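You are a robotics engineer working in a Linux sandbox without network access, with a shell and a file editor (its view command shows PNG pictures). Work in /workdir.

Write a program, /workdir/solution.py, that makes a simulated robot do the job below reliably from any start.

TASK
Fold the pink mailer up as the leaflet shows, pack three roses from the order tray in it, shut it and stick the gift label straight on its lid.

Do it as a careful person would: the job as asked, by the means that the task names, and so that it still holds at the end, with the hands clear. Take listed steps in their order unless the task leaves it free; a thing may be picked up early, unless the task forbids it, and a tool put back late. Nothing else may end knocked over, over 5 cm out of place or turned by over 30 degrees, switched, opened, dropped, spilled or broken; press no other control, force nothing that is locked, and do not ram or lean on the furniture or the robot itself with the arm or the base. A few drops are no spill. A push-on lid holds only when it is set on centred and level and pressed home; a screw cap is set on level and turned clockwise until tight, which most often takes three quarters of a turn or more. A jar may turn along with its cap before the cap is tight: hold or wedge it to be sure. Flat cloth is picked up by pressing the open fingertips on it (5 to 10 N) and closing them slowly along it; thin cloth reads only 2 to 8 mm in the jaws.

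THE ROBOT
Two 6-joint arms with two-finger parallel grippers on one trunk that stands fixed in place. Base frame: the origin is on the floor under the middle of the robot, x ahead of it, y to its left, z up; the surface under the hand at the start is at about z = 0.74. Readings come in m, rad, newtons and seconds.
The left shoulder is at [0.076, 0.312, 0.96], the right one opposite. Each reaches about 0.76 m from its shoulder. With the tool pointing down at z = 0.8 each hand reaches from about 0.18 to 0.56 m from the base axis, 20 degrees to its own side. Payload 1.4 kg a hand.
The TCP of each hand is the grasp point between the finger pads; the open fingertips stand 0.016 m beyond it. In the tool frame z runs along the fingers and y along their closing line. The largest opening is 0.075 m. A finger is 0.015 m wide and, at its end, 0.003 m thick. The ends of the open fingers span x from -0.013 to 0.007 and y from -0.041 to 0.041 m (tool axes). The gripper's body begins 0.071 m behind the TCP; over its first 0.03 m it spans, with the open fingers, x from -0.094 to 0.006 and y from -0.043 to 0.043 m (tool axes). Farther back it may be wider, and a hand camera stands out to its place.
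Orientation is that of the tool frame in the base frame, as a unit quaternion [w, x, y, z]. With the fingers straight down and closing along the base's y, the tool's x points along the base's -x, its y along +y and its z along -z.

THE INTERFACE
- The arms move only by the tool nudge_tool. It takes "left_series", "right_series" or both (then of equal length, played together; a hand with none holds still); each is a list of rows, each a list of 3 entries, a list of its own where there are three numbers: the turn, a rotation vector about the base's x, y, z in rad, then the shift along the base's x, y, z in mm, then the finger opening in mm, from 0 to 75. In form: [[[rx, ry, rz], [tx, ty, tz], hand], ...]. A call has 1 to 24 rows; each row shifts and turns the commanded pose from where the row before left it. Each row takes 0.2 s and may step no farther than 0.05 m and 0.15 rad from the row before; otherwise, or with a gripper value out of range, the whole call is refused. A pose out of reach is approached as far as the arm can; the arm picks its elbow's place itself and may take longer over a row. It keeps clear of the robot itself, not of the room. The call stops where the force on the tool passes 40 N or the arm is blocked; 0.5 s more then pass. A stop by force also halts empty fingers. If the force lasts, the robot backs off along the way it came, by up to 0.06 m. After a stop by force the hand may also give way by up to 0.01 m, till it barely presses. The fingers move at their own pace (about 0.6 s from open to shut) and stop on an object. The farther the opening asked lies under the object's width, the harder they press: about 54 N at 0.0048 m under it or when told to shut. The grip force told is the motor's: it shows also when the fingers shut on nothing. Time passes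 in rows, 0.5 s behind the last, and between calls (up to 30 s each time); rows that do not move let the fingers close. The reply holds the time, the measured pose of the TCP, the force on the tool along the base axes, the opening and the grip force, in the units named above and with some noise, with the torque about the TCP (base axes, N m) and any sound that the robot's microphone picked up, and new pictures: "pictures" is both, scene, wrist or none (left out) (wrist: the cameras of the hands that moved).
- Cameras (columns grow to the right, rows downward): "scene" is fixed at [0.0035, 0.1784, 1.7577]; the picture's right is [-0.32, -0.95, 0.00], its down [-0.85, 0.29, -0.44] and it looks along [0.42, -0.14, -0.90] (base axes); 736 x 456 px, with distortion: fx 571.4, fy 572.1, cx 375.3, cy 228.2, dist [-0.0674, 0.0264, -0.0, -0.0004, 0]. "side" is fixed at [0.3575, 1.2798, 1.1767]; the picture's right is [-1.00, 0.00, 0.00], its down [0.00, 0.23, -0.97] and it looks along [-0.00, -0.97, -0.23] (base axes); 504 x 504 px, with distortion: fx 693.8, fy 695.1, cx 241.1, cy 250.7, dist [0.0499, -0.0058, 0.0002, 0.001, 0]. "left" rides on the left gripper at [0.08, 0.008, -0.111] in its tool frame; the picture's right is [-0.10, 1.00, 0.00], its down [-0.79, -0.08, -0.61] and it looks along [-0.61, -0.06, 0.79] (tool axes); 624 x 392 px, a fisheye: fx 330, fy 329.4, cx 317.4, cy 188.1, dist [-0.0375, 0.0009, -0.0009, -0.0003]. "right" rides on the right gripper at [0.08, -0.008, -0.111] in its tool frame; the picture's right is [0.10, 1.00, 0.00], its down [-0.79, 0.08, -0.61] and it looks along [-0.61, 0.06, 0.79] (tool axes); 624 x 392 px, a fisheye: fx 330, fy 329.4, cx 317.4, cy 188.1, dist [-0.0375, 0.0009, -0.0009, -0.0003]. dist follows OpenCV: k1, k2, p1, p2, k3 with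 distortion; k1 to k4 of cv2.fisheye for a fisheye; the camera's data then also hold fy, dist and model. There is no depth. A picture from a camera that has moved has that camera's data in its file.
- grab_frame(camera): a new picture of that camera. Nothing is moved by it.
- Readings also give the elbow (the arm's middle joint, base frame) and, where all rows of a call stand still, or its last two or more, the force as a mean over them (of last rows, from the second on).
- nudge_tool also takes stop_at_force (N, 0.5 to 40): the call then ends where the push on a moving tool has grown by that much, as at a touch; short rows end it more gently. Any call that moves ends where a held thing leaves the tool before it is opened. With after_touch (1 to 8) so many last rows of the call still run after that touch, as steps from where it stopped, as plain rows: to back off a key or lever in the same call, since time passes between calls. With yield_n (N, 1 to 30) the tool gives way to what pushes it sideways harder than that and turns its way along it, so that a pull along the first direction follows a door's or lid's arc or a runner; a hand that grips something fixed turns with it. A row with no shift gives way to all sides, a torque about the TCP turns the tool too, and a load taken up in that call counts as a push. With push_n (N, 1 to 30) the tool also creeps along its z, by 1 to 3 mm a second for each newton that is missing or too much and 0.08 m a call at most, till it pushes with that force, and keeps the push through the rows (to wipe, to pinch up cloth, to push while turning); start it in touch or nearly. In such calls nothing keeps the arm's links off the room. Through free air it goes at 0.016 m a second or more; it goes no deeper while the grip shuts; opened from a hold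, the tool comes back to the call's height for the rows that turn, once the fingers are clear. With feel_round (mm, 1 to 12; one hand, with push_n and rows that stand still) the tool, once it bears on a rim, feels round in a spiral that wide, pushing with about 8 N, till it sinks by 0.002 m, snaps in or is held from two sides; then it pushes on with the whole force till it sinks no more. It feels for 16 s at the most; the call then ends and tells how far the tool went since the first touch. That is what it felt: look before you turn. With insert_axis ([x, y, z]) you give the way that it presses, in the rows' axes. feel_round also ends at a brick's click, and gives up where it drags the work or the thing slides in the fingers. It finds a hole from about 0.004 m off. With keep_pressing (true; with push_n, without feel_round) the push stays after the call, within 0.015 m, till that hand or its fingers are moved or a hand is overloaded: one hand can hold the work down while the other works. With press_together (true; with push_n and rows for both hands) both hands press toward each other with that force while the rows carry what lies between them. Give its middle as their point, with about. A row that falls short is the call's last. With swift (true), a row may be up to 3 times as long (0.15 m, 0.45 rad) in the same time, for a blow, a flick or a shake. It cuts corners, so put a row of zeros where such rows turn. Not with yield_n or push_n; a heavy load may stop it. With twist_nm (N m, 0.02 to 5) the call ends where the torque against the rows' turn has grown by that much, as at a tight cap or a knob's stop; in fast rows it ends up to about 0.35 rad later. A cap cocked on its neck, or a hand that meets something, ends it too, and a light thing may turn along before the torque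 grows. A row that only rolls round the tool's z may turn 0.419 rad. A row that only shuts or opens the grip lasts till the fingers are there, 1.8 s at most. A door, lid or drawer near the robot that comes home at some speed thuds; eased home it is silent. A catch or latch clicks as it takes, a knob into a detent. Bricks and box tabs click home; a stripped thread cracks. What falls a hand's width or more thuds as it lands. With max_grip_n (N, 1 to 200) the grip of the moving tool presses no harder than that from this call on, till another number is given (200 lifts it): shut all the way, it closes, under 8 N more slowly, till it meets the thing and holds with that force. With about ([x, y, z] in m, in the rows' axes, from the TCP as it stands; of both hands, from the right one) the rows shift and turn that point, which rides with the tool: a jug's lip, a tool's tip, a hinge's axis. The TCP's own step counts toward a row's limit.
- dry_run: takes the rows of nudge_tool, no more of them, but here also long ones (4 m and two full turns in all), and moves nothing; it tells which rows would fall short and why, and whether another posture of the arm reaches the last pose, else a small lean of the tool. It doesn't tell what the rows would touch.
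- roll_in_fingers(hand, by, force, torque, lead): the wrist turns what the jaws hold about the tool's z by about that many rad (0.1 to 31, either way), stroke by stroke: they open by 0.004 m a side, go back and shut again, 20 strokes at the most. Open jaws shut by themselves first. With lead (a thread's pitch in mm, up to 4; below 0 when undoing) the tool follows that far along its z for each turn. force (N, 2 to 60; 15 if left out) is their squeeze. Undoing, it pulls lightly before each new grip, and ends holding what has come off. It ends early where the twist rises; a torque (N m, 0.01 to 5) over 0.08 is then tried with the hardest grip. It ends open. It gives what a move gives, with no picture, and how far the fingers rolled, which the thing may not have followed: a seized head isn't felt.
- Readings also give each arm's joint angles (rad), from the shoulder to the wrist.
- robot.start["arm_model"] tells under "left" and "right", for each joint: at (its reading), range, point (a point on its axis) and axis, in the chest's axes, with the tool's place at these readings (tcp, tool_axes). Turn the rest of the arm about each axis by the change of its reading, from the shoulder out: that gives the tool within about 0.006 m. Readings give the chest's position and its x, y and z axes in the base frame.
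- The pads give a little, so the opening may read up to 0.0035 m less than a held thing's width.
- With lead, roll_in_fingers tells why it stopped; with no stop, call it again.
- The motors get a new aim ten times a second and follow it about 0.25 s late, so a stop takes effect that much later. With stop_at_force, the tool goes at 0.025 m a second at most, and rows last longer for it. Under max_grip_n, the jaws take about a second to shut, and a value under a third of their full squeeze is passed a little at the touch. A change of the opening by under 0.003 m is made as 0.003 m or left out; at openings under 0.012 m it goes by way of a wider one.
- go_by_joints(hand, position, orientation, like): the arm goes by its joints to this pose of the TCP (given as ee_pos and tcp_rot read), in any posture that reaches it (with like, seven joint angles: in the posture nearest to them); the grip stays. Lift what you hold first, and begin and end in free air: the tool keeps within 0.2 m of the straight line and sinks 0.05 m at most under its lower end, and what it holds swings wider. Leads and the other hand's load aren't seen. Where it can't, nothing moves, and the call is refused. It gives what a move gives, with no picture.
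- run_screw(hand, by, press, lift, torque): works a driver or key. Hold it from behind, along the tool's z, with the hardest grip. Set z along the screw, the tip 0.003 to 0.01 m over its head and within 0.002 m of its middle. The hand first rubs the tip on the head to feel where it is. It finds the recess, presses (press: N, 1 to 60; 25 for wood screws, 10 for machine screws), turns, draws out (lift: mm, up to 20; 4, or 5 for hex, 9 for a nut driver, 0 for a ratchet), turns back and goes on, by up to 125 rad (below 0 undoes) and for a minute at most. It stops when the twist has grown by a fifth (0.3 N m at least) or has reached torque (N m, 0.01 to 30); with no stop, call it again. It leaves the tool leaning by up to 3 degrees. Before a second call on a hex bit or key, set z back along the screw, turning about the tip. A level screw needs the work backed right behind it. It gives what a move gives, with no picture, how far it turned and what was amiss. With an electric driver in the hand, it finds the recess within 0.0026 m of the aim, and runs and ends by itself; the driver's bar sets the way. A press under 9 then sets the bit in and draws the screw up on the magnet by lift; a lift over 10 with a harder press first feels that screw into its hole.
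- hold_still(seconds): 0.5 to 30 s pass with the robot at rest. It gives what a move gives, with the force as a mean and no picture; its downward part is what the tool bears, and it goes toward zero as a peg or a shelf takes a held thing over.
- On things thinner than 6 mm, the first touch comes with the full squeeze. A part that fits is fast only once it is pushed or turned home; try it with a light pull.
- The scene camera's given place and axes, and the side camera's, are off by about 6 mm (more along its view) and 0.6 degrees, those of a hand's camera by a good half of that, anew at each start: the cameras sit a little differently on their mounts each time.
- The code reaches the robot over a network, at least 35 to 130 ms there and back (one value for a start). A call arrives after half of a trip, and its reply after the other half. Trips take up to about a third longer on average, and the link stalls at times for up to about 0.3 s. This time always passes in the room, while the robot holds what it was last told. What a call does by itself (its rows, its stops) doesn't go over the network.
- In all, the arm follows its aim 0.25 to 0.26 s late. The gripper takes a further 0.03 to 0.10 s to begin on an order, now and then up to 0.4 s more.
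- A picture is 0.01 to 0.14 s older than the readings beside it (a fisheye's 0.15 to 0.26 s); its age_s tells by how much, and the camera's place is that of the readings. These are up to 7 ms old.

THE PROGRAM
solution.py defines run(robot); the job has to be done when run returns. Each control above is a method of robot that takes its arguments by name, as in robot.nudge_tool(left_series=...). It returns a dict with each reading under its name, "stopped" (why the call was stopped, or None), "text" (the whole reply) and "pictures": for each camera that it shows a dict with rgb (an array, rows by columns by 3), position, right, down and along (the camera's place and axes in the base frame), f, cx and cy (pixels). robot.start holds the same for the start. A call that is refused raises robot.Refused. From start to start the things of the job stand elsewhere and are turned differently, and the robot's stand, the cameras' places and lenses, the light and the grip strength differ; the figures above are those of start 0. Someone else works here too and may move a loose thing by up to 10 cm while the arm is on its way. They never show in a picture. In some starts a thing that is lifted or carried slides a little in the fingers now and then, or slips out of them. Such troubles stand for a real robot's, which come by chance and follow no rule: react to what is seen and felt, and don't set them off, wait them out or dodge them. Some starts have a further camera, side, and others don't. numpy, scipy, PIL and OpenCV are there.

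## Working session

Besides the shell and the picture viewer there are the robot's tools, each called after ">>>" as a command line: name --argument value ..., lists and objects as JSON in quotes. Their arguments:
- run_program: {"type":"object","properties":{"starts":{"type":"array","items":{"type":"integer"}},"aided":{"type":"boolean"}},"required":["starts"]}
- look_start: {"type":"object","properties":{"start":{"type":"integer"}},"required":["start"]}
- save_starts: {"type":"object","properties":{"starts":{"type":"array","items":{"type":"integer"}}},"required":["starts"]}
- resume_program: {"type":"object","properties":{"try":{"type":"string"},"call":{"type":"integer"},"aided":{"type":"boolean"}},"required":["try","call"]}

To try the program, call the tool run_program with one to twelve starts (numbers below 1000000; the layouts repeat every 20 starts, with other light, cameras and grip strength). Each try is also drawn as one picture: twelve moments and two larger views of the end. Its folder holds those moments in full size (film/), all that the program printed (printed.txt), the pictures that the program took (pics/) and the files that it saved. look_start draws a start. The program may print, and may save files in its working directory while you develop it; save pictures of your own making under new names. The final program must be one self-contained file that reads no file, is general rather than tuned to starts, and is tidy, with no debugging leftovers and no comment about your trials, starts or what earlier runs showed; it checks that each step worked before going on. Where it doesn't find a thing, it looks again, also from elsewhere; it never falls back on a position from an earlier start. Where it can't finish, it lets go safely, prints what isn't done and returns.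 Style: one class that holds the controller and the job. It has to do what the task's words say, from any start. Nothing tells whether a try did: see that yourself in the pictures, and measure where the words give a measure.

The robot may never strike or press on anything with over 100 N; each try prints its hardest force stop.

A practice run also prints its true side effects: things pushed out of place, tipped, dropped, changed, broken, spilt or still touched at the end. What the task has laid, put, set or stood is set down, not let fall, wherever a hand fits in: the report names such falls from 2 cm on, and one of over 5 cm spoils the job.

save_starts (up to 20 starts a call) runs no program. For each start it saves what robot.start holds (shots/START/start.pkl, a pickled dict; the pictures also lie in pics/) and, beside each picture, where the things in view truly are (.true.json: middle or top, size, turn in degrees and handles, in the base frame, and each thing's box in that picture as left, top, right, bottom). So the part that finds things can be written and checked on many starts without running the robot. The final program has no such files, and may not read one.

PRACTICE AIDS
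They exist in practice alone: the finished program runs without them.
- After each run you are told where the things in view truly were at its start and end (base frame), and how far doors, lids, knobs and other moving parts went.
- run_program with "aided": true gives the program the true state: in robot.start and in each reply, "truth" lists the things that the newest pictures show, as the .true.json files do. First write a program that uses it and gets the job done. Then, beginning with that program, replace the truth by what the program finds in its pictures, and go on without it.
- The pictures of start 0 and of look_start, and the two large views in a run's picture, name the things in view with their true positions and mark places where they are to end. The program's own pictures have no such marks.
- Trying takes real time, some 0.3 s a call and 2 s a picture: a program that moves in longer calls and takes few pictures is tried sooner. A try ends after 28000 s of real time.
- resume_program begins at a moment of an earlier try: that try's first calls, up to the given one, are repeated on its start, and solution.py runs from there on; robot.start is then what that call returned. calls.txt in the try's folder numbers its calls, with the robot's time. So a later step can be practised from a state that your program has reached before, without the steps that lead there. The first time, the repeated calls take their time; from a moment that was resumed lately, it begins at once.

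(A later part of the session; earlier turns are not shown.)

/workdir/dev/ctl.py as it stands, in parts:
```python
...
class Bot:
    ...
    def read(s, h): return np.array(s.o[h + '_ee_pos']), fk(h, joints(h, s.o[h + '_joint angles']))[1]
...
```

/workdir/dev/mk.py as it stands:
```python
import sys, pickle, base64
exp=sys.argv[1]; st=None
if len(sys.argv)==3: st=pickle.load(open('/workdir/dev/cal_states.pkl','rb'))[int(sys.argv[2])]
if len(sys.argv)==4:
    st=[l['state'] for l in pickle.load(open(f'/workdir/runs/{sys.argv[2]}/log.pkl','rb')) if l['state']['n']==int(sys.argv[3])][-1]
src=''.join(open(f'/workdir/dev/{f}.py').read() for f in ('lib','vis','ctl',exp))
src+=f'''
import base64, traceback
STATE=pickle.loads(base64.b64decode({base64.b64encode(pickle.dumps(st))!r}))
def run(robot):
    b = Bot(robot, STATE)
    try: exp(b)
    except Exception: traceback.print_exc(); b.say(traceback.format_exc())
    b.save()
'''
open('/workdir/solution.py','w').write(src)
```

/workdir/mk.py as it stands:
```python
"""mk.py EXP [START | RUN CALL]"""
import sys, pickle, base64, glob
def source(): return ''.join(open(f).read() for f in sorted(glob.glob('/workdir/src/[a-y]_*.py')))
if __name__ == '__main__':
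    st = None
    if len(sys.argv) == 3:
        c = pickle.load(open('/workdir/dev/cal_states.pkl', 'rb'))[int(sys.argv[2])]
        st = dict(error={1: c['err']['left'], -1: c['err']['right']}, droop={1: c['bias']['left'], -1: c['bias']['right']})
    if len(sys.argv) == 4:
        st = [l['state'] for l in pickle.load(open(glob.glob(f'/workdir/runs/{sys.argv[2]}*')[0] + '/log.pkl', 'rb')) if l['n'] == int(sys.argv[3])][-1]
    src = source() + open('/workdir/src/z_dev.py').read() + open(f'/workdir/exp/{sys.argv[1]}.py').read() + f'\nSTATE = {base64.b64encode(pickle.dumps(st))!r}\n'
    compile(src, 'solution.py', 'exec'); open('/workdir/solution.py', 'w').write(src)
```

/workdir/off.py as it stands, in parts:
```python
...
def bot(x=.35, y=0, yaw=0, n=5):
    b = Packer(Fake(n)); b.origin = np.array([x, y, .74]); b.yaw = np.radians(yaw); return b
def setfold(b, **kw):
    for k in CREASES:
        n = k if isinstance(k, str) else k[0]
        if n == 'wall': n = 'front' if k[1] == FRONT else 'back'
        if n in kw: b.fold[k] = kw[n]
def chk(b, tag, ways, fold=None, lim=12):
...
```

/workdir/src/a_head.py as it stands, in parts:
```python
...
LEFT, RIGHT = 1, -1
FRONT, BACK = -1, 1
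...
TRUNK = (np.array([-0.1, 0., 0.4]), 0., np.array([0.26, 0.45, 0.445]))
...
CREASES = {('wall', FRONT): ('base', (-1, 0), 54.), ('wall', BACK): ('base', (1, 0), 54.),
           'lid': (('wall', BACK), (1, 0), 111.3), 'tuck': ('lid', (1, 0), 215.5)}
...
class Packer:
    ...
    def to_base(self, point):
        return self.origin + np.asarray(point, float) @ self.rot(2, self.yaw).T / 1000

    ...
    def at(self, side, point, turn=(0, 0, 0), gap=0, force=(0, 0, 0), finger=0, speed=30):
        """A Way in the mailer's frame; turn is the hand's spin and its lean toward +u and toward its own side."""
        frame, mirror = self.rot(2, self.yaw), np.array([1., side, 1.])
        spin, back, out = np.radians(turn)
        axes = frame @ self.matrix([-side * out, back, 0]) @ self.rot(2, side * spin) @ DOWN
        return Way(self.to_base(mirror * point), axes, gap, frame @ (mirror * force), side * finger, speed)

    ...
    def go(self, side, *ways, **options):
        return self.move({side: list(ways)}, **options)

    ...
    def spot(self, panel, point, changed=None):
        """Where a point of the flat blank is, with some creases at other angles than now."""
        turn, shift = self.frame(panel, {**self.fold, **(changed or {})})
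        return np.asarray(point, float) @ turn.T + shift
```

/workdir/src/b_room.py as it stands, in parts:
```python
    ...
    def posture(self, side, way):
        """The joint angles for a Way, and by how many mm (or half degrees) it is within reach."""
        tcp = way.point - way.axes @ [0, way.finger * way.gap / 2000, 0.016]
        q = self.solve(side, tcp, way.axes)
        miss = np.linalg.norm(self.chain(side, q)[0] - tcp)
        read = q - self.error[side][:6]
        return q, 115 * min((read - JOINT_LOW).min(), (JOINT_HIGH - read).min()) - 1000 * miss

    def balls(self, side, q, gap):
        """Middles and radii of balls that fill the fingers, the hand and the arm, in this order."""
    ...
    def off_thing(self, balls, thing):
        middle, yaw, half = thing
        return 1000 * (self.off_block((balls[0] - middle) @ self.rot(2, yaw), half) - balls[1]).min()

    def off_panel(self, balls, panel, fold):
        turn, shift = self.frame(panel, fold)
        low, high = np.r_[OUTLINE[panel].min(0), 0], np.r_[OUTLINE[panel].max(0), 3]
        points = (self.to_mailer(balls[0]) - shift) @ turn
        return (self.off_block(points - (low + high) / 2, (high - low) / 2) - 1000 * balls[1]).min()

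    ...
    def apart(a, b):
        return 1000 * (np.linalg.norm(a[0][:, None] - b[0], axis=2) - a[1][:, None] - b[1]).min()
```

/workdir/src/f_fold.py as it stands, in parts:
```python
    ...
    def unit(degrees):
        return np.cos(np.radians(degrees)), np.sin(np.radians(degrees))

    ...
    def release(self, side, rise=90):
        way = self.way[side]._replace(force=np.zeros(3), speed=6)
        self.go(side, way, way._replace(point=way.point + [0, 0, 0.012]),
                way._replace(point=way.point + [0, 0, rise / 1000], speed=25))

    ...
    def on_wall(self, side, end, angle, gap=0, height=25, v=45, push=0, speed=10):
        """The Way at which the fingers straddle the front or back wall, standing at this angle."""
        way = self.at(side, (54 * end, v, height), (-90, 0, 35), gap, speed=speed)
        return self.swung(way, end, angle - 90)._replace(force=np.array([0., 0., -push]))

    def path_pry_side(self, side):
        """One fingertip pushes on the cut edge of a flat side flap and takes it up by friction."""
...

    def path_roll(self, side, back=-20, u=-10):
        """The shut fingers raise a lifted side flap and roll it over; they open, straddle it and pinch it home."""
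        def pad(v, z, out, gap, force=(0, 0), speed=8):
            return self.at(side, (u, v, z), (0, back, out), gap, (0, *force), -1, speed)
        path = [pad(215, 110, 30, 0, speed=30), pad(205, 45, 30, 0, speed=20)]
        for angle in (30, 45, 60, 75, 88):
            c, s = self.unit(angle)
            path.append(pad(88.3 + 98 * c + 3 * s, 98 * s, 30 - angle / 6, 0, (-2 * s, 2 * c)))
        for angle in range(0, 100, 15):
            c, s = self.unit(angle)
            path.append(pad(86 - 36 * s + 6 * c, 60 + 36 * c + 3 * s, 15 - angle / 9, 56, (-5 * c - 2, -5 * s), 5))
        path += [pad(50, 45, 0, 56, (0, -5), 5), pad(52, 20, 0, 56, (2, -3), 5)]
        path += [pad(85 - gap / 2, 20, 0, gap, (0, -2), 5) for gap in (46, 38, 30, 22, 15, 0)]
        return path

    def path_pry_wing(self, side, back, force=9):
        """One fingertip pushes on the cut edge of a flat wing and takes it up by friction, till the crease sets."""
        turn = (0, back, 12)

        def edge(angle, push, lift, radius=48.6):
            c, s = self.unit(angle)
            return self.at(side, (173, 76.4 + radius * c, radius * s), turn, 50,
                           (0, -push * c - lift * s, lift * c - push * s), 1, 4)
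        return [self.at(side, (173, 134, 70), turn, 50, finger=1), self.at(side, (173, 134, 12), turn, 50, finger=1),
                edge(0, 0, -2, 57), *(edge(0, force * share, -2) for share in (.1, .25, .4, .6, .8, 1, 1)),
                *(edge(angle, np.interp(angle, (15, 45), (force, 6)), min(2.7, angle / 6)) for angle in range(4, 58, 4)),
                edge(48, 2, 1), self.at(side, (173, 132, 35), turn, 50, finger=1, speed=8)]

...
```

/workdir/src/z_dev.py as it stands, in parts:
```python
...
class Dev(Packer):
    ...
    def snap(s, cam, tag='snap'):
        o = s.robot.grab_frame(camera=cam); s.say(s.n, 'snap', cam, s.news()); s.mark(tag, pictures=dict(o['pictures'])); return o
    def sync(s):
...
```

>>> resume_program --try "023_start5" --call 26 --aided true

```text
start 5: the program ran to its end; ended at 103 s after 20 calls; force stops 0; side effects: none; picture: runs/024_start5/film.png
truly, at the start (base frame, m): pink mailer middle [0.375, -0.074, 0.741], turned -93.0 degrees; rose middle [0.431, 0.299, 0.769], turned -173.0 degrees; pink mailer inside top [0.379, -0.075, 0.743], turned -93.0 degrees; rose middle [0.396, 0.232, 0.769], turned 117.0 degrees; rose middle [0.507, 0.288, 0.769], turned -103.0 degrees; gift label middle [0.42, -0.405, 0.815], turned -66.0 degrees; pink mailer front wall middle [0.293, -0.07, 0.741], turned to -0.0 degrees (shut 90.0, open 0.0); pink mailer right front ear middle [0.288, -0.178, 0.741], turned to -0.0 degrees (shut 90.0, open 0.0); pink mailer right outer wall middle [0.369, -0.191, 0.741], turned to 0.0 degrees (shut 90.0, open 0.0); pink mailer right wall top middle [0.367, -0.223, 0.741], turned to -0.0 degrees (shut 90.0, open 0.0); pink mailer right inner wall middle [0.365, -0.254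, 0.741], turned to -0.0 degrees (shut 90.0, open 0.0); pink mailer back wall middle [0.458, -0.079, 0.741], turned to -0.0 degrees (shut 90.0, open 0.0); pink mailer right back ear middle [0.45, -0.187, 0.741], turned to 0.0 degrees (shut 90.0, open 0.0); pink mailer left front ear middle [0.3, 0.038, 0.741], turned to -0.0 degrees (shut 90.0, open 0.0); pink mailer left outer wall middle [0.381, 0.043, 0.741], turned to 0.0 degrees (shut 90.0, open 0.0); pink mailer left wall top middle [0.383, 0.074, 0.741], turned to -0.0 degrees (shut 90.0, open 0.0)
truly, at the end (base frame, m): pink mailer middle [0.387, -0.07, 0.791], turned -90.0 degrees; rose middle [0.431, 0.299, 0.769], turned -173.0 degrees; pink mailer inside top [0.39, -0.071, 0.788], turned -90.0 degrees; rose middle [0.396, 0.232, 0.769], turned 117.0 degrees; rose middle [0.507, 0.288, 0.769], turned -103.0 degrees; gift label middle [0.42, -0.405, 0.815], turned -66.0 degrees; pink mailer right lid wing middle [0.511, -0.167, 0.771], turned to 24.3 degrees (shut 90.0, open 0.0); pink mailer lid middle [0.514, -0.071, 0.763], turned to 24.8 degrees (shut 90.0, open 0.0); pink mailer tuck flap middle [0.585, -0.071, 0.794], turned to -2.9 degrees (shut 90.0, open 0.0); pink mailer back wall middle [0.438, -0.071, 0.742], turned to 64.6 degrees (shut 90.0, open 0.0); pink mailer right back ear middle [0.436, -0.179, 0.742], turned to 0.6 degrees (shut 90.0, open 0.0); pink mailer right outer wall middle [0.386, -0.187, 0.791], turned to 0.0 degrees (shut 90.0, open 0.0); pink mailer left lid wing middle [0.515, 0.027, 0.763], turned to 0.1 degrees (shut 90.0, open 0.0); pink mailer right wall top middle [0.386, -0.219, 0.791], turned to -0.0 degrees (shut 90.0, open 0.0); pink mailer right front ear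 middle [0.352, -0.179, 0.864], turned to -0.0 degrees (shut 90.0, open 0.0); pink mailer front wall middle [0.352, -0.07, 0.865], turned to 0.0 degrees (shut 90.0, open 0.0)
truly, parts that move: pink mailer front wall turns from 90 (shut) to 0 (open) degrees: -0 at the start, -0 to -0 on the way, 0 at the end; pink mailer right front ear turns from 90 (shut) to 0 (open) degrees: -0 at the start, -0 to -0 on the way, -0 at the end; pink mailer right outer wall turns from 90 (shut) to 0 (open) degrees: 0 at the start, 0 to 0 on the way, 0 at the end; pink mailer right wall top turns from 90 (shut) to 0 (open) degrees: -0 at the start, -0 to -0 on the way, -0 at the end; pink mailer right inner wall turns from 90 (shut) to 0 (open) degrees: -0 at the start, -0 to -0 on the way, -0 at the end; pink mailer back wall turns from 90 (shut) to 0 (open) degrees: -0 at the start, -0 to 78.2 on the way, 64.6 at the end; pink mailer right back ear turns from 90 (shut) to 0 (open) degrees: 0 at the start, -1.3 to 0.6 on the way, 0.6 at the end; pink mailer left front ear turns from 90 (shut) to 0 (open) degrees: -0 at the start, -0 to 4.3 on the way, 1.3 at the end
```

```bash
cd /workdir && ./lg; ./mo side 8
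```

```text
/workdir/runs/024_start5
27 snap right 
28 turn3 r [232,-66,46] d=[1,-1,5] F=[5,-1,0] g=0.0 box=(0,0,0,0)
29 snap side 
30 turn6 r [195,-56,121] d=[4,-6,-2] F=[6,-2,-2] g=0.0 box=(0,1,0,5) l=9 lbe=1 lfe=4 low=4 lwt=1
31 snap side 
32 turn9 r [97,-53,176] d=[0,-3,-3] F=[6,-2,1] g=0.0 l=12 lbe=-4
33 snap side 
34 turn13 r [-43,-50,120] d=[-19,0,1] F=[4,-1,1] g=0.0 box=(0,0,0,0) l=10 lbe=-1 lfe=1 low=0
35 snap side l=9
36 turn20 r [-60,-52,18] d=[-25,-2,11] F=[-2,-2,20] g=0.0 box=(0,1,0,0) l=59 lbe=-6 rlw=11
37 snap side 
38 back r [70,-150,168] d=[0,0,-2] F=[-4,2,-1] g=0.0 bw=78 lbe=-1 rbe=-1 rlw=24
39  l [-19,130,100] d=[0,1,-3] F=[0,-1,-2] g=0.0 box=(0,0,0,0) l=30 tk=-3
40  l [-61,279,198] d=[-1,-1,-2] F=[0,-1,-2] g=0.0 
41 snap side 
43 tip r [118,-39,120] d=[1,1,0] F=[-4,0,0] g=0.0 box=(7,-1,2,20) bw=65 l=26
44 snap side 
45 tip r [175,-42,62] d=[1,-2,1] F=[-6,0,1] g=0.0 box=(36,0,2,65) l=25 rbe=1
46 snap side box=(37, 0, 2, 65)
```

View /workdir/tmp/a.png

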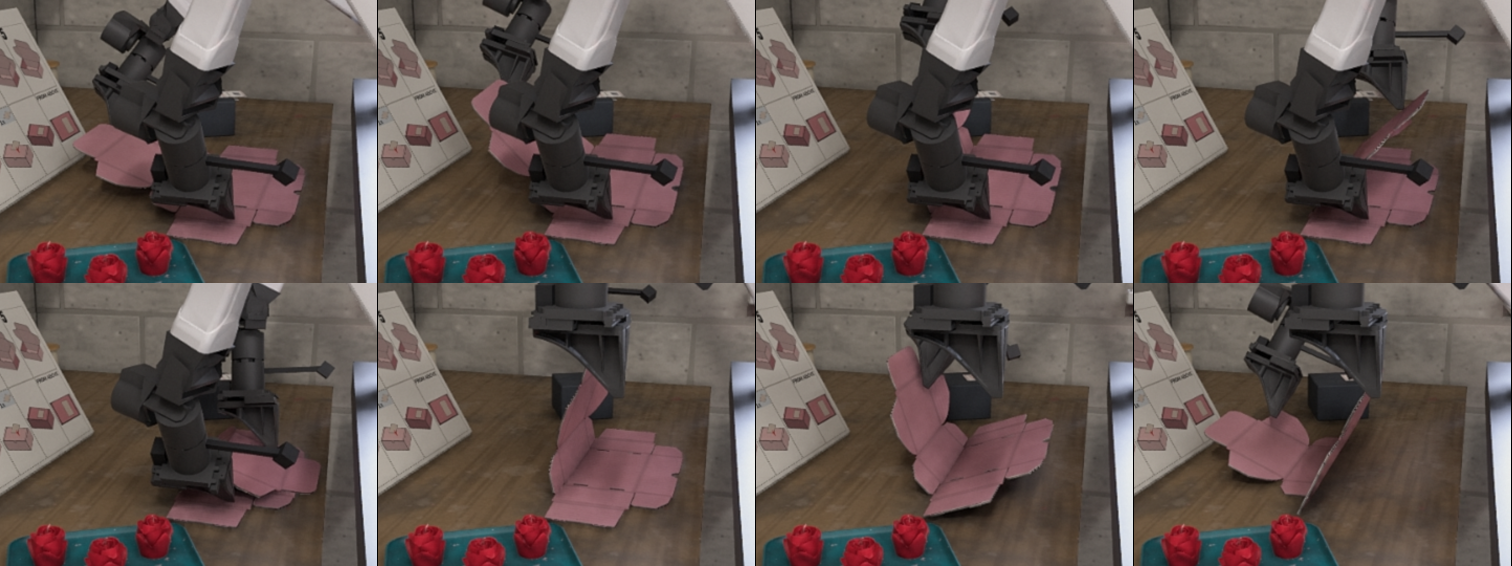

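```bash
cd /workdir && cat >> off.py <<'EOF'
def score(b, h, w, fold, skip=(), other=None, detail=False, cap=12):
    q, m = b.posture(h, w); B = b.balls(h, q, w.gap)
    far = np.linalg.norm(B[0] - w.point, axis=1) > 0.022; F = (B[0][far], B[1][far])
    d = dict(reach=m - 8, trunk=b.off_thing(B, TRUNK) + 5, table=1000 * (F[0][:, 2] - F[1] - .74).min() - 3)
    if other is not None: d['apart'] = b.apart(B, b.balls(-h, b.posture(-h, other)[0], other.gap))
    if min(d.values()) < -5 and not detail: return min(d.values())
    for k in CREASES:
        if k not in skip: d[k] = b.off_panel(F, k, {**b.fold, **fold})
    if detail: return {k: round(v) for k, v in d.items() if v < cap}
    return min(cap, min(d.values()))
def search(tag, cases, ref=(0, 0, 0), spins=range(-120, 61, 30), backs=range(-50, 21, 10), outs=range(-10, 61, 10), cap=12):
    """cases: list of f(turn)->(b,h,w,fold,skip,other)"""
    R = []
    for t in product(spins, backs, outs):
        sc = cap
        for c in cases:
            sc = min(sc, score(*c(t), cap=cap))
            if sc < -5: break
        R.append((round(sc), -np.linalg.norm((np.array(t) - ref) * [.5, 1, 1]), t))
    R.sort(reverse=True); print(tag, [(r[0], r[2]) for r in R[:5]], sum(r[0] >= R[0][0] for r in R), [score(*c(R[0][2]), detail=True, cap=cap) for c in cases][:2]); return R[0][2]
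EOF
python3 - <<'EOF'
import sys; sys.path.insert(0,'/workdir')
from off import *
Bs=[bot(.33,0,0),bot(.40,-.06,0)]
for b in Bs: setfold(b,front=90,back=83)
for end in (BACK,FRONT):
  ref=(0,0,45)
  for e in (-15,45,90,125,160):
    K=('ear',end,1)
    ref=search(f'{end} {e}',[lambda t,b=b:(b,1,b.at(1,b.spot(K,(82*end,122,-4),{K:e}),t),{K:e},(K,('wall',end)) if e>150 else (K,),b.on_wall(-1,-1,90,v=55)) for b in Bs],ref)
EOF
```

```text
1 -15 [(12, (0, 0, 50)), (12, (0, 10, 50)), (12, (0, 10, 40)), (12, (0, 0, 60)), (12, (30, 0, 50))] 24 [{}, {}]
1 45 [(12, (30, 0, 50)), (12, (30, 0, 40)), (12, (30, -10, 50)), (12, (30, -10, 40)), (12, (0, -20, 60))] 104 [{}, {}]
1 90 [(12, (60, -10, 40)), (12, (30, -20, 60)), (12, (60, -10, 30)), (12, (60, -20, 40)), (12, (30, -30, 50))] 89 [{}, {}]
1 125 [(12, (60, -30, 30)), (12, (60, -30, 20)), (12, (30, -40, 40)), (12, (30, -40, 30)), (12, (60, -30, 10))] 59 [{}, {}]
1 160 [(12, (60, -40, 20)), (12, (30, -50, 20)), (12, (30, -50, 10)), (12, (0, -50, 30)), (12, (0, -50, 20))] 24 [{}, {}]
-1 -15 [(12, (0, 0, 40)), (12, (0, 10, 50)), (12, (0, 10, 40)), (12, (0, 0, 30)), (12, (30, 0, 50))] 130 [{}, {}]
-1 45 [(12, (0, 0, 40)), (12, (0, 0, 50)), (12, (0, -10, 40)), (12, (0, 10, 50)), (12, (0, -10, 50))] 127 [{}, {}]
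-1 90 [(12, (30, 0, 50)), (12, (30, -10, 40)), (12, (0, -20, 40)), (12, (30, -10, 50)), (12, (30, -10, 30))] 86 [{}, {}]
-1 125 [(12, (60, 0, 40)), (12, (30, -20, 50)), (12, (60, -10, 40)), (12, (30, -20, 60)), (12, (30, -20, 40))] 30 [{}, {}]
-1 160 [(12, (60, 0, 40)), (12, (60, -10, 40)), (12, (60, -10, 30)), (12, (30, -10, 40)), (12, (60, 0, 20))] 92 [{}, {}]
```

```bash
cd /workdir && cat >> src/f_fold.py <<'EOF'

    def on_raised_front(self, side, tilt, lean, gap=0, depth=25, push=0, speed=12):
        """The Way at which the fingers straddle the front wall while the base is tilted about the back crease."""
        way = self.on_wall(side, FRONT, lean, gap, depth, 45 + 0.7 * (depth - 25), push, speed)
        c, s = self.unit(tilt)
        return way._replace(point=way.point + self.to_base((108 - 108 * c, 0, 108 * s)) - self.origin)

    def path_fold_ear(self, side, end, goal=160):
        """The shut fingers push a standing wall's ear round its crease, toward the wall's inner face."""
        ear = ('ear', end, LEFT)
        turns = {BACK: [(0, 0, 50), (30, 0, 50), (45, -15, 40), (55, -30, 30), (58, -40, 20)],
                 FRONT: [(0, 0, 40), (15, -5, 45), (30, -10, 45), (45, -10, 42), (50, -5, 40)]}[end]

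        def tip(angle, push=2., radius=37, speed=8):
            turn = [np.interp(angle, (-15, 45, 90, 125, 160), column) for column in np.transpose(turns)]
            point, ahead = self.spot(ear, [(80 * end, 85 + radius, -4), (80 * end, 85 + radius, -3)], {ear: angle})
            return self.at(side, point, turn, 0, (ahead - point) * push, speed=speed)
        return [tip(-20, 0, 80, 25), tip(-25, 0, speed=15), *(tip(angle) for angle in np.linspace(0, goal, 10)),
                tip(goal * .75, 0), tip(goal * .45, 0), tip(goal * .3, 0, 60)]
EOF
cat > exp/x6.py <<'EOF'
class Exp(Dev):
    def exp(s):
        h = RIGHT; o = LEFT; W = ('wall', BACK); t = s.true[W]
        s.go(h, s.at(h, (150, 60, 200), (0, -25, 35)), s.on_raised_front(h, t, t, 60, 90, speed=25), s.on_raised_front(h, t, t, 60), tag='straddle')
        s.go(h, s.on_raised_front(h, t, t), hold=4, tag='grip', pictures='wrist'); s.snap('side')
        s.go(h, *[s.on_raised_front(h, t * (1 - x), t + (90 - t) * x, push=3 + 10 * (x == 1)) for x in np.linspace(.1, 1, 10)], tag='down', pictures='wrist'); s.snap('side')
        s.sync()
        for end in (BACK, FRONT):
            P = s.path_fold_ear(o, end)
            s.go(o, P[0]._replace(point=P[0].point + [0, .02, .07]), *P[:2], tag='ear in', pictures='wrist')
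            s.go(o, *P[2:8], tag='ear90', pictures='wrist'); s.go(o, *P[8:12], tag='ear160', pictures='wrist'); s.snap('side')
            s.go(o, *P[12:], P[-1]._replace(point=P[-1].point + [0, .04, .07]), tag='ear out', pictures='wrist')
        s.snap('side'); s.snap('right')
EOF
python3 mk.py x6 024 46
```

```text
(no output)
```

>>> resume_program --try "024_start5" --call 46 --aided true

```text
start 5: the program ran to its end; ended at 145 s after 18 calls; force stops 0; side effects: gift mailer front is still touched; picture: runs/025_start5/film.png
truly, at the start (base frame, m): pink mailer middle [0.375, -0.074, 0.741], turned -93.0 degrees; rose middle [0.431, 0.299, 0.769], turned -173.0 degrees; pink mailer inside top [0.379, -0.075, 0.743], turned -93.0 degrees; rose middle [0.396, 0.232, 0.769], turned 117.0 degrees; rose middle [0.507, 0.288, 0.769], turned -103.0 degrees; gift label middle [0.42, -0.405, 0.815], turned -66.0 degrees; pink mailer front wall middle [0.293, -0.07, 0.741], turned to -0.0 degrees (shut 90.0, open 0.0); pink mailer right front ear middle [0.288, -0.178, 0.741], turned to -0.0 degrees (shut 90.0, open 0.0); pink mailer right outer wall middle [0.369, -0.191, 0.741], turned to 0.0 degrees (shut 90.0, open 0.0); pink mailer right wall top middle [0.367, -0.223, 0.741], turned to -0.0 degrees (shut 90.0, open 0.0); pink mailer right inner wall middle [0.365, -0.254, 0.741], turned to -0.0 degrees (shut 90.0, open 0.0); pink mailer back wall middle [0.458, -0.079, 0.741], turned to -0.0 degrees (shut 90.0, open 0.0); pink mailer right back ear middle [0.45, -0.187, 0.741], turned to 0.0 degrees (shut 90.0, open 0.0); pink mailer left front ear middle [0.3, 0.038, 0.741], turned to -0.0 degrees (shut 90.0, open 0.0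); pink mailer left outer wall middle [0.381, 0.043, 0.741], turned to 0.0 degrees (shut 90.0, open 0.0); pink mailer left wall top middle [0.383, 0.074, 0.741], turned to -0.0 degrees (shut 90.0, open 0.0)
truly, at the end (base frame, m): pink mailer middle [0.352, -0.071, 0.741], turned -92.0 degrees; rose middle [0.431, 0.299, 0.769], turned -173.0 degrees; pink mailer inside top [0.356, -0.071, 0.743], turned -92.0 degrees; rose middle [0.396, 0.232, 0.769], turned 117.0 degrees; rose middle [0.507, 0.288, 0.769], turned -103.0 degrees; gift label middle [0.42, -0.405, 0.815], turned -66.0 degrees; pink mailer right front ear middle [0.295, -0.178, 0.769], turned to -0.0 degrees (shut 90.0, open 0.0); pink mailer front wall middle [0.298, -0.069, 0.77], turned to 89.4 degrees (shut 90.0, open 0.0); pink mailer right outer wall middle [0.349, -0.188, 0.742], turned to 0.8 degrees (shut 90.0, open 0.0); pink mailer left inner wall middle [0.358, 0.109, 0.742], turned to -0.0 degrees (shut 90.0, open 0.0); pink mailer left wall top middle [0.357, 0.078, 0.742], turned to 0.9 degrees (shut 90.0, open 0.0); pink mailer right wall top middle [0.347, -0.22, 0.742], turned to -0.0 degrees (shut 90.0, open 0.0); pink mailer left front ear middle [0.325, 0.017, 0.769], turned to 85.0 degrees (shut 90.0, open 0.0); pink mailer left outer wall middle [0.356, 0.046, 0.742], turned to 0.2 degrees (shut 90.0, open 0.0); pink mailer left lid wing middle [0.436, 0.024, 0.846], turned to 0.1 degrees (shut 90.0, open 0.0); pink mailer left back ear middle [0.401, 0.017, 0.776], turned to 77.9 degrees (shut 90.0, open 0.0)
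truly, parts that move: pink mailer front wall turns from 90 (shut) to 0 (open) degrees: -0 at the start, -0 to 89.4 on the way, 89.4 at the end; pink mailer right front ear turns from 90 (shut) to 0 (open) degrees: -0 at the start, -0 to -0 on the way, -0 at the end; pink mailer right outer wall turns from 90 (shut) to 0 (open) degrees: 0 at the start, 0 to 1 on the way, 0.8 at the end; pink mailer right wall top turns from 90 (shut) to 0 (open) degrees: -0 at the start, -0 to -0 on the way, -0 at the end; pink mailer right inner wall turns from 90 (shut) to 0 (open) degrees: -0 at the start, -0 to -0 on the way, -0 at the end; pink mailer back wall turns from 90 (shut) to 0 (open) degrees: -0 at the start, -0 to 78.2 on the way, 63.8 at the end; pink mailer right back ear turns from 90 (shut) to 0 (open) degrees: 0 at the start, -1.3 to 0.6 on the way, 0.6 at the end; pink mailer left front ear turns from 90 (shut) to 0 (open) degrees: -0 at the start, -0 to 161.7 on the way, 85 at the end
```

```bash
cd /workdir && ./lg; C=3 ./mo side 5
```

```text
/workdir/runs/025_start5
48 straddle r [-5,-49,119] d=[-3,-4,-1] F=[0,-2,1] g=60.5 
49 grip r [-3,-47,120] d=[0,-2,0] F=[-1,-1,2] g=2.0 box=(35,0,0,62) bw=64 fw=3 row=1
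50 snap side 
51 down r [-51,-48,27] d=[3,-3,2] F=[-3,-4,20] g=2.0 box=(2,-2,0,0) fw=89
52 snap side 
53 ear in l [78,119,13] d=[-6,2,-3] F=[3,1,-2] g=0.0 box=(0,0,0,0) lbe=1
54 ear90 l [20,89,42] d=[-12,-2,1] F=[3,0,-2] g=0.0 bw=78 lbe=92
55 ear160 l [49,54,34] d=[-1,2,1] F=[-3,2,1] g=0.0 bw=65 lbe=152
56 snap side lbe=153
57 ear out l [27,169,111] d=[-1,0,-2] F=[-1,-1,-1] g=0.0 bw=64 lbe=78
   !! ["left hand out of reach, approached as far as the arm can: row 8 (row 8: the arm would meet the robot's body; short by 0.014 m and 0.0 rad)"]
58 ear in l [-98,165,37] d=[-23,48,10] F=[1,1,2] g=0.0 
59 ear90 l [-25,95,23] d=[-8,3,-5] F=[0,2,1] g=0.0 lfe=79
60 ear160 l [-36,55,26] d=[1,3,-2] F=[2,3,-3] g=0.0 lfe=162
61 snap side 
62 ear out l [-12,170,91] d=[2,1,-7] F=[0,-1,-2] g=0.0 lfe=85
63 snap side 
64 snap right 
```

View /workdir/tmp/a.png

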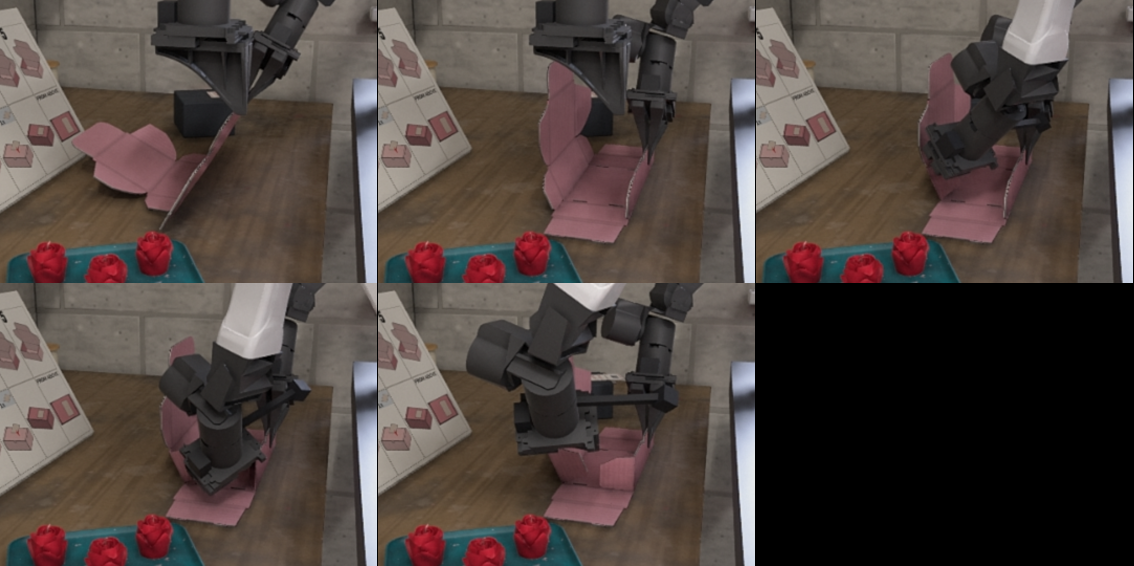

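```bash
cd /workdir && python3 - <<'EOF'
import sys; sys.path.insert(0,'/workdir')
from off import *
b=bot(.352,-.071,-2); setfold(b,front=90,back=64,lid=25); b.fold['ear',1,1]=b.fold['ear',-1,1]=88
O=b.on_wall(-1,-1,90)
P=b.path_pry_side(1)
for i in (2,-3): chk(b,'pry%d'%i,{1:P[i]})
P=b.path_roll(1,-15,-8)
for i in (1,6,10,13,15,18,21): chk(b,'roll%d'%i,{1:P[i],-1:O},lim=8)
EOF
cat > exp/x7.py <<'EOF'
class Exp(Dev):
    def exp(s):
        o = RIGHT; h = LEFT; s.snap('right'); s.sync()
        s.go(o, s.on_wall(o, FRONT, 90, push=20))
        P = s.path_pry_side(h); s.go(h, *P[:2]); s.go(h, *P[2:-4], tag='pry', pictures='wrist'); s.go(h, P[-1], tag='free', pictures='wrist')
        s.snap('right'); s.sync(); P = s.path_roll(h, -15, -8)
        if s.true['outer', h] < 8: return
        for a, b in ((1, 2), (2, 7), (7, 10), (10, 14), (14, 16), (16, 19), (19, 22)):
            if not s.go(h, *P[a:b], tag='roll%d' % b, pictures='wrist'): return
            s.snap('right')
        s.go(h, P[-1]._replace(gap=40, finger=0), hold=3); s.release(h); s.snap('right')
        s.go(o, s.on_wall(o, FRONT, 90), s.on_wall(o, FRONT, 90, 50), hold=3); s.go(o, s.on_wall(o, FRONT, 90, 50, 100, 80)); s.snap('right'); s.snap('left')
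EOF
python3 mk.py x7 025 64
```

```text
pry2 | l reach=116 trunk=97 table=5 q=[-24,38,108,30,-9,22] {inner+:6}
pry-3 | l reach=68 trunk=157 table=116 q=[-35,33,87,54,-8,33] {tuck:-5}
roll1 | l reach=83 trunk=63 table=49 q=[-14,20,134,4,-26,17] {} | r reach=65 trunk=92 table=30 q=[27,16,142,3,30,56] {wall-:-2} | apart=221
roll6 | l reach=122 trunk=97 table=104 q=[-39,21,111,27,-3,37] {} | r reach=65 trunk=92 table=30 q=[27,16,142,3,30,56] {wall-:-2} | apart=101
roll10 | l reach=117 trunk=87 table=77 q=[-41,25,107,30,2,39] {} | r reach=65 trunk=92 table=30 q=[27,16,142,3,30,56] {wall-:-2} | apart=67
roll13 | l reach=113 trunk=72 table=57 q=[-44,32,102,32,6,42] {} | r reach=65 trunk=92 table=30 q=[27,16,142,3,30,56] {wall-:-2} | apart=44
roll15 | l reach=116 trunk=53 table=19 q=[-46,39,100,30,10,43] {} | r reach=65 trunk=92 table=30 q=[27,16,142,3,30,56] {wall-:-2} | apart=48
roll18 | l reach=118 trunk=53 table=19 q=[-45,38,101,29,10,42] {} | r reach=65 trunk=92 table=30 q=[27,16,142,3,30,56] {wall-:-2} | apart=54
roll21 | l reach=118 trunk=53 table=27 q=[-45,38,101,29,10,42] {ear-+:-3,ear++:6} | r reach=65 trunk=92 table=30 q=[27,16,142,3,30,56] {wall-:-2} | apart=54
```

>>> resume_program --try "025_start5" --call 64 --aided true

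```text
start 5: the program ran to its end; ended at 186 s after 28 calls; force stops 1, the hardest at 42 N; side effects: none; picture: runs/026_start5/film.png
truly, at the start (base frame, m): pink mailer middle [0.375, -0.074, 0.741], turned -93.0 degrees; rose middle [0.431, 0.299, 0.769], turned -173.0 degrees; pink mailer inside top [0.379, -0.075, 0.743], turned -93.0 degrees; rose middle [0.396, 0.232, 0.769], turned 117.0 degrees; rose middle [0.507, 0.288, 0.769], turned -103.0 degrees; gift label middle [0.42, -0.405, 0.815], turned -66.0 degrees; pink mailer front wall middle [0.293, -0.07, 0.741], turned to -0.0 degrees (shut 90.0, open 0.0); pink mailer right front ear middle [0.288, -0.178, 0.741], turned to -0.0 degrees (shut 90.0, open 0.0); pink mailer right outer wall middle [0.369, -0.191, 0.741], turned to 0.0 degrees (shut 90.0, open 0.0); pink mailer right wall top middle [0.367, -0.223, 0.741], turned to -0.0 degrees (shut 90.0, open 0.0); pink mailer right inner wall middle [0.365, -0.254, 0.741], turned to -0.0 degrees (shut 90.0, open 0.0); pink mailer back wall middle [0.458, -0.079, 0.741], turned to -0.0 degrees (shut 90.0, open 0.0); pink mailer right back ear middle [0.45, -0.187, 0.741], turned to 0.0 degrees (shut 90.0, open 0.0); pink mailer left front ear middle [0.3, 0.038, 0.741], turned to -0.0 degrees (shut 90.0, open 0.0); pink mailer left outer wall middle [0.381, 0.043, 0.741], turned to 0.0 degrees (shut 90.0, open 0.0); pink mailer left wall top middle [0.383, 0.074, 0.741], turned to -0.0 degrees (shut 90.0, open 0.0)
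truly, at the end (base frame, m): pink mailer middle [0.372, -0.07, 0.741], turned -90.0 degrees; rose middle [0.431, 0.299, 0.769], turned -173.0 degrees; pink mailer inside top [0.376, -0.07, 0.743], turned -90.0 degrees; rose middle [0.396, 0.232, 0.769], turned 117.0 degrees; rose middle [0.507, 0.288, 0.769], turned -103.0 degrees; gift label middle [0.42, -0.405, 0.815], turned -66.0 degrees; pink mailer right front ear middle [0.302, -0.179, 0.763], turned to -0.0 degrees (shut 90.0, open 0.0); pink mailer left front ear middle [0.319, 0.016, 0.777], turned to 84.9 degrees (shut 90.0, open 0.0); pink mailer left lid wing middle [0.45, 0.028, 0.846], turned to 0.1 degrees (shut 90.0, open 0.0); pink mailer left back ear middle [0.416, 0.02, 0.776], turned to 77.9 degrees (shut 90.0, open 0.0); pink mailer left outer wall middle [0.371, 0.046, 0.746], turned to 9.4 degrees (shut 90.0, open 0.0); pink mailer front wall middle [0.3, -0.071, 0.764], turned to 52.5 degrees (shut 90.0, open 0.0); pink mailer left wall top middle [0.371, 0.078, 0.752], turned to 10.6 degrees (shut 90.0, open 0.0); pink mailer right outer wall middle [0.372, -0.187, 0.742], turned to 0.6 degrees (shut 90.0, open 0.0); pink mailer lid middle [0.451, -0.07, 0.845], turned to 24.8 degrees (shut 90.0, open 0.0); pink mailer left inner wall middle [0.37, 0.107, 0.763], turned to 0.2 degrees (shut 90.0, open 0.0)
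truly, parts that move: pink mailer front wall turns from 90 (shut) to 0 (open) degrees: -0 at the start, -0 to 90.9 on the way, 52.5 at the end; pink mailer right front ear turns from 90 (shut) to 0 (open) degrees: -0 at the start, -0 to -0 on the way, -0 at the end; pink mailer right outer wall turns from 90 (shut) to 0 (open) degrees: 0 at the start, 0 to 1 on the way, 0.6 at the end; pink mailer right wall top turns from 90 (shut) to 0 (open) degrees: -0 at the start, -0 to -0 on the way, -0 at the end; pink mailer right inner wall turns from 90 (shut) to 0 (open) degrees: -0 at the start, -0 to -0 on the way, -0 at the end; pink mailer back wall turns from 90 (shut) to 0 (open) degrees: -0 at the start, -0 to 77.9 on the way, 64 at the end; pink mailer right back ear turns from 90 (shut) to 0 (open) degrees: 0 at the start, 0 to 0.6 on the way, 0.6 at the end; pink mailer left front ear turns from 90 (shut) to 0 (open) degrees: -0 at the start, -0 to 161.7 on the way, 84.9 at the end
```

```bash
cd /workdir && ./lg; C=3 S=0.7 ./mo right 9
```

```text
/workdir/runs/026_start5
65 snap right 
   !! ['stopped in row 6 (right hand): the force on the tool passed its limit at 42 N (the readings are from after the stop); the commanded pose is now the measured one']
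66  r [-52,-46,27] d=[2,-1,2] F=[-2,-2,10] g=2.0 box=(1,0,0,0) fw=91
67  l [-4,218,14] d=[-4,3,2] F=[0,0,2] g=50.2 
69 pry l [2,152,86] d=[2,-13,-4] F=[0,2,-2] g=50.2 box=(2,-2,-1,0) fw=90 liw=11 low=35 lwt=28
70 free l [0,183,84] d=[0,-4,-1] F=[4,-2,-1] g=50.2 fw=91 liw=0 low=11 lwt=11
71 snap right 
72 roll2 l [-12,207,44] d=[-4,2,-1] F=[2,-1,-1] g=0.0 box=(0,0,0,0)
73 snap right 
74 roll7 l [-5,84,103] d=[3,-11,5] F=[-2,3,0] g=0.0 box=(1,0,0,0) fw=90
75 snap right 
76 roll10 l [-9,44,102] d=[-1,-30,9] F=[-3,3,0] g=55.9 
77 snap right 
78 roll14 l [-18,53,50] d=[-10,3,-13] F=[-3,3,0] g=55.9 
79 snap right 
80 roll16 l [-23,79,7] d=[-15,27,-13] F=[0,0,2] g=55.9 low=10
81 snap right 
82 roll19 l [-15,82,12] d=[-7,12,-8] F=[2,-4,-1] g=29.9 low=9
83 snap right 
84 roll22 l [-12,87,14] d=[-4,2,-6] F=[2,-5,0] g=2.0 box=(2,3,0,0) lfe=90
85 snap right 
86  l [-12,89,13] d=[-4,4,-7] F=[3,-3,-2] g=40.1 lfe=85
87  l [-7,86,107] d=[1,1,-3] F=[-1,-1,-2] g=40.1 
88 snap right 
89  r [-58,-49,21] d=[-4,-4,-4] F=[2,0,2] g=50.2 box=(18,4,3,0) fw=52
90  r [-58,-85,93] d=[-4,-5,-7] F=[0,1,-3] g=50.2 
91 snap right 
92 snap left 
```

View /workdir/tmp/a.png

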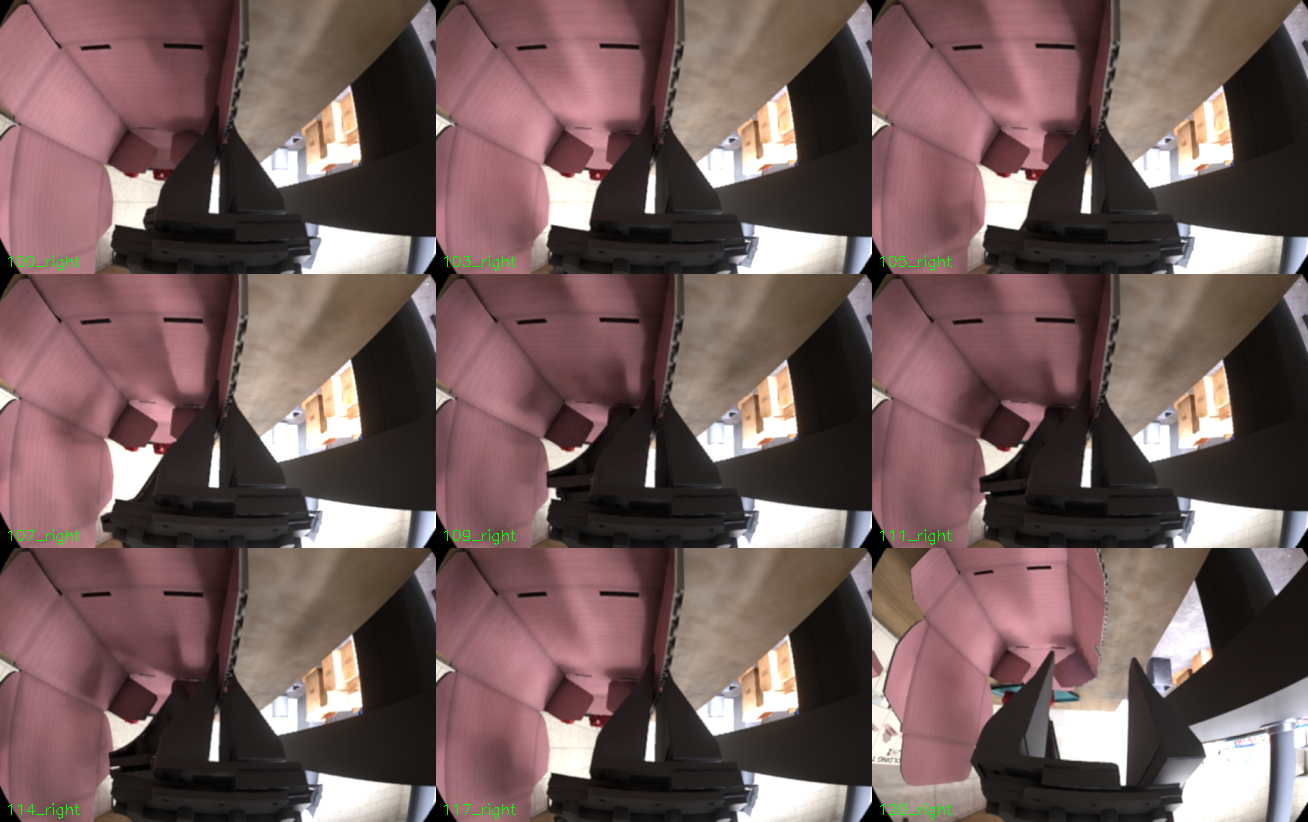

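```bash
cd /workdir && python3 - <<'EOF'
s=open('src/f_fold.py').read()
a=s.index('    def path_roll'); b=s.index('    def path_pry_wing')
s=s[:a]+'''    def path_roll(self, side, back=-20, u=-10):
        """The shut fingers raise a lifted side flap and roll it over; they open, straddle it and pinch it home."""
        def pad(v, z, out, gap, force=(0, 0), speed=6):
            return self.at(side, (u, v, z), (0, back, out), gap, (0, *force), -1, speed)

        def on_flap(angles, radius, out, gap, push, inward=0.):
            fold = {(part, LEFT): angle for part, angle in zip(('outer', 'top', 'inner'), angles)}
            _, v, z = self.spot(('inner', LEFT), (0, 152.1 + radius, -3), fold)
            c, s = self.unit(sum(angles))
            return pad(v, z, out, gap, (-push * s - inward, push * c))
        start = np.array([self.fold[part, side] for part in ('outer', 'top', 'inner')])
        _, v, z = self.spot(('inner', side), (0, 207 * side, 0)) * [1, side, 1]
        depth = min(18, z - 4)
        path = [pad(v + 16, z + 30, 30, 0, speed=30), pad(v + 12, z - depth, 30, 0, speed=12), pad(v, z - depth, 30, 0)]
        path += [on_flap(start + share * ([80, 35, 10] - start), 42, 30 - 15 * share, 0, 2, 2 - 2 * share)
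                 for share in np.linspace(.15, 1, 6)]
        path += [on_flap(angles, 37, out, 56, 5, 1.5) for angles, out in
                 (((88, 35, 12), 13), ((90, 40, 20), 11), ((90, 45, 30), 8), ((90, 50, 40), 5))]
        path += [pad(50, 45, 0, 56, (0, -5), 5), pad(52, 20, 0, 56, (2, -3), 5)]
        path += [pad(85 - gap / 2, 20, 0, gap, (0, -2), 5) for gap in (46, 38, 30, 22, 15, 0)]
        return path

'''+s[b:]
open('src/f_fold.py','w').write(s)
EOF
cat > exp/x7.py <<'EOF'
class Exp(Dev):
    def exp(s):
        o = RIGHT; h = LEFT; s.snap('right'); s.sync()
        s.go(o, s.way[o]._replace(force=np.array([0, 0, -6.])))
        P = s.path_roll(h, -15, -8)
        for a, b in ((0, 3), (3, 6), (6, 9), (9, 11), (11, 13), (13, 15), (15, 18), (18, 22)):
            if not s.go(h, *P[a:b], tag='roll%d' % b, pictures='wrist'): return
            s.snap('right')
        s.go(h, P[-1]._replace(gap=40, finger=0), hold=3); s.release(h); s.snap('right')
        s.go(o, s.on_wall(o, FRONT, 90), s.on_wall(o, FRONT, 90, 50), hold=3); s.go(o, s.on_wall(o, FRONT, 90, 50, 100, 80)); s.snap('right'); s.snap('left')
EOF
python3 mk.py x7 026 71
```

```text
(no output)
```

>>> resume_program --try "026_start5" --call 71 --aided true

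```text
start 5: the program ran to its end; ended at 191 s after 25 calls; force stops 1, the hardest at 42 N; side effects: none; picture: runs/027_start5/film.png
truly, at the start (base frame, m): pink mailer middle [0.375, -0.074, 0.741], turned -93.0 degrees; rose middle [0.431, 0.299, 0.769], turned -173.0 degrees; pink mailer inside top [0.379, -0.075, 0.743], turned -93.0 degrees; rose middle [0.396, 0.232, 0.769], turned 117.0 degrees; rose middle [0.507, 0.288, 0.769], turned -103.0 degrees; gift label middle [0.42, -0.405, 0.815], turned -66.0 degrees; pink mailer front wall middle [0.293, -0.07, 0.741], turned to -0.0 degrees (shut 90.0, open 0.0); pink mailer right front ear middle [0.288, -0.178, 0.741], turned to -0.0 degrees (shut 90.0, open 0.0); pink mailer right outer wall middle [0.369, -0.191, 0.741], turned to 0.0 degrees (shut 90.0, open 0.0); pink mailer right wall top middle [0.367, -0.223, 0.741], turned to -0.0 degrees (shut 90.0, open 0.0); pink mailer right inner wall middle [0.365, -0.254, 0.741], turned to -0.0 degrees (shut 90.0, open 0.0); pink mailer back wall middle [0.458, -0.079, 0.741], turned to -0.0 degrees (shut 90.0, open 0.0); pink mailer right back ear middle [0.45, -0.187, 0.741], turned to 0.0 degrees (shut 90.0, open 0.0); pink mailer left front ear middle [0.3, 0.038, 0.741], turned to -0.0 degrees (shut 90.0, open 0.0); pink mailer left outer wall middle [0.381, 0.043, 0.741], turned to 0.0 degrees (shut 90.0, open 0.0); pink mailer left wall top middle [0.383, 0.074, 0.741], turned to -0.0 degrees (shut 90.0, open 0.0)
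truly, at the end (base frame, m): pink mailer middle [0.366, -0.073, 0.741], turned -90.0 degrees; rose middle [0.431, 0.299, 0.769], turned -173.0 degrees; pink mailer inside top [0.37, -0.073, 0.743], turned -90.0 degrees; rose middle [0.396, 0.232, 0.769], turned 117.0 degrees; rose middle [0.507, 0.288, 0.769], turned -103.0 degrees; gift label middle [0.42, -0.405, 0.815], turned -66.0 degrees; pink mailer left inner wall middle [0.366, 0.03, 0.808], turned to 61.6 degrees (shut 90.0, open 0.0); pink mailer right front ear middle [0.295, -0.181, 0.763], turned to -0.0 degrees (shut 90.0, open 0.0); pink mailer left wall top middle [0.366, 0.052, 0.789], turned to 32.6 degrees (shut 90.0, open 0.0); pink mailer left front ear middle [0.314, 0.014, 0.777], turned to 85.0 degrees (shut 90.0, open 0.0); pink mailer left lid wing middle [0.445, 0.025, 0.846], turned to 0.1 degrees (shut 90.0, open 0.0); pink mailer left outer wall middle [0.366, 0.034, 0.764], turned to 50.4 degrees (shut 90.0, open 0.0); pink mailer left back ear middle [0.411, 0.017, 0.776], turned to 77.9 degrees (shut 90.0, open 0.0); pink mailer front wall middle [0.295, -0.073, 0.764], turned to 52.5 degrees (shut 90.0, open 0.0); pink mailer right outer wall middle [0.365, -0.19, 0.742], turned to 0.6 degrees (shut 90.0, open 0.0); pink mailer lid middle [0.445, -0.073, 0.845], turned to 24.8 degrees (shut 90.0, open 0.0)
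truly, parts that move: pink mailer front wall turns from 90 (shut) to 0 (open) degrees: -0 at the start, -0 to 90.9 on the way, 52.5 at the end; pink mailer right front ear turns from 90 (shut) to 0 (open) degrees: -0 at the start, -0 to -0 on the way, -0 at the end; pink mailer right outer wall turns from 90 (shut) to 0 (open) degrees: 0 at the start, 0 to 0.8 on the way, 0.6 at the end; pink mailer right wall top turns from 90 (shut) to 0 (open) degrees: -0 at the start, -0 to -0 on the way, -0 at the end; pink mailer right inner wall turns from 90 (shut) to 0 (open) degrees: -0 at the start, -0 to -0 on the way, -0 at the end; pink mailer back wall turns from 90 (shut) to 0 (open) degrees: -0 at the start, -0 to 64.3 on the way, 64.3 at the end; pink mailer right back ear turns from 90 (shut) to 0 (open) degrees: 0 at the start, 0 to 0.6 on the way, 0.6 at the end; pink mailer left front ear turns from 90 (shut) to 0 (open) degrees: -0 at the start, -0 to 95.7 on the way, 85 at the end
```

```bash
cd /workdir && ./lg; C=3 S=0.7 ./mo left 9
```

```text
/workdir/runs/027_start5
72 snap right 
73  r [-52,-46,27] d=[2,-1,0] F=[-1,-1,10] g=2.0 box=(0,0,0,0)
74 roll3 l [-11,204,15] d=[-3,1,0] F=[-3,1,2] g=0.0 
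75 snap right 
76 roll6 l [-4,138,92] d=[4,-11,5] F=[0,1,-3] g=0.0 lfe=87 liw=7 low=50 lwt=22
77 snap right 
78 roll9 l [-7,72,101] d=[1,-3,0] F=[-3,4,0] g=0.0 lbe=89 lfe=90 low=89
79 snap right lwt=21
80 roll11 l [-10,41,85] d=[-2,-13,-1] F=[-2,3,1] g=56.4 lbe=96 liw=13 low=90 lwt=51
81 snap right 
82 roll13 l [-10,38,66] d=[-2,-8,-2] F=[-4,3,2] g=56.4 lfe=89 liw=22 low=88 lwt=67
83 snap right 
84 roll15 l [-8,48,26] d=[0,-4,6] F=[1,-2,8] g=56.6 lbe=88 liw=95 lwt=43
85 snap right 
86 roll18 l [-8,56,26] d=[0,-14,6] F=[1,-3,4] g=34.2 box=(1,1,0,0) fw=90 lbe=89 liw=107 low=89 lwt=37
87 snap right 
88 roll22 l [-7,66,26] d=[1,-19,6] F=[1,-2,2] g=23.8 lbe=91 lfe=96 liw=117 low=91
89 snap right lwt=38
90  l [-6,72,28] d=[2,-13,8] F=[1,-3,2] g=40.6 lbe=89 lfe=89 liw=102 low=88 lwt=35
91  l [-8,85,108] d=[0,0,-2] F=[-1,-1,-2] g=40.5 lbe=78 lfe=87 liw=62 low=50 lwt=33
92 snap right 
93  r [-57,-49,23] d=[-3,-4,-2] F=[0,-1,1] g=49.6 box=(12,1,3,0) fw=52 lfe=85
94  r [-58,-86,92] d=[-4,-6,-8] F=[-1,2,-2] g=49.6 
95 snap right 
96 snap left 
```

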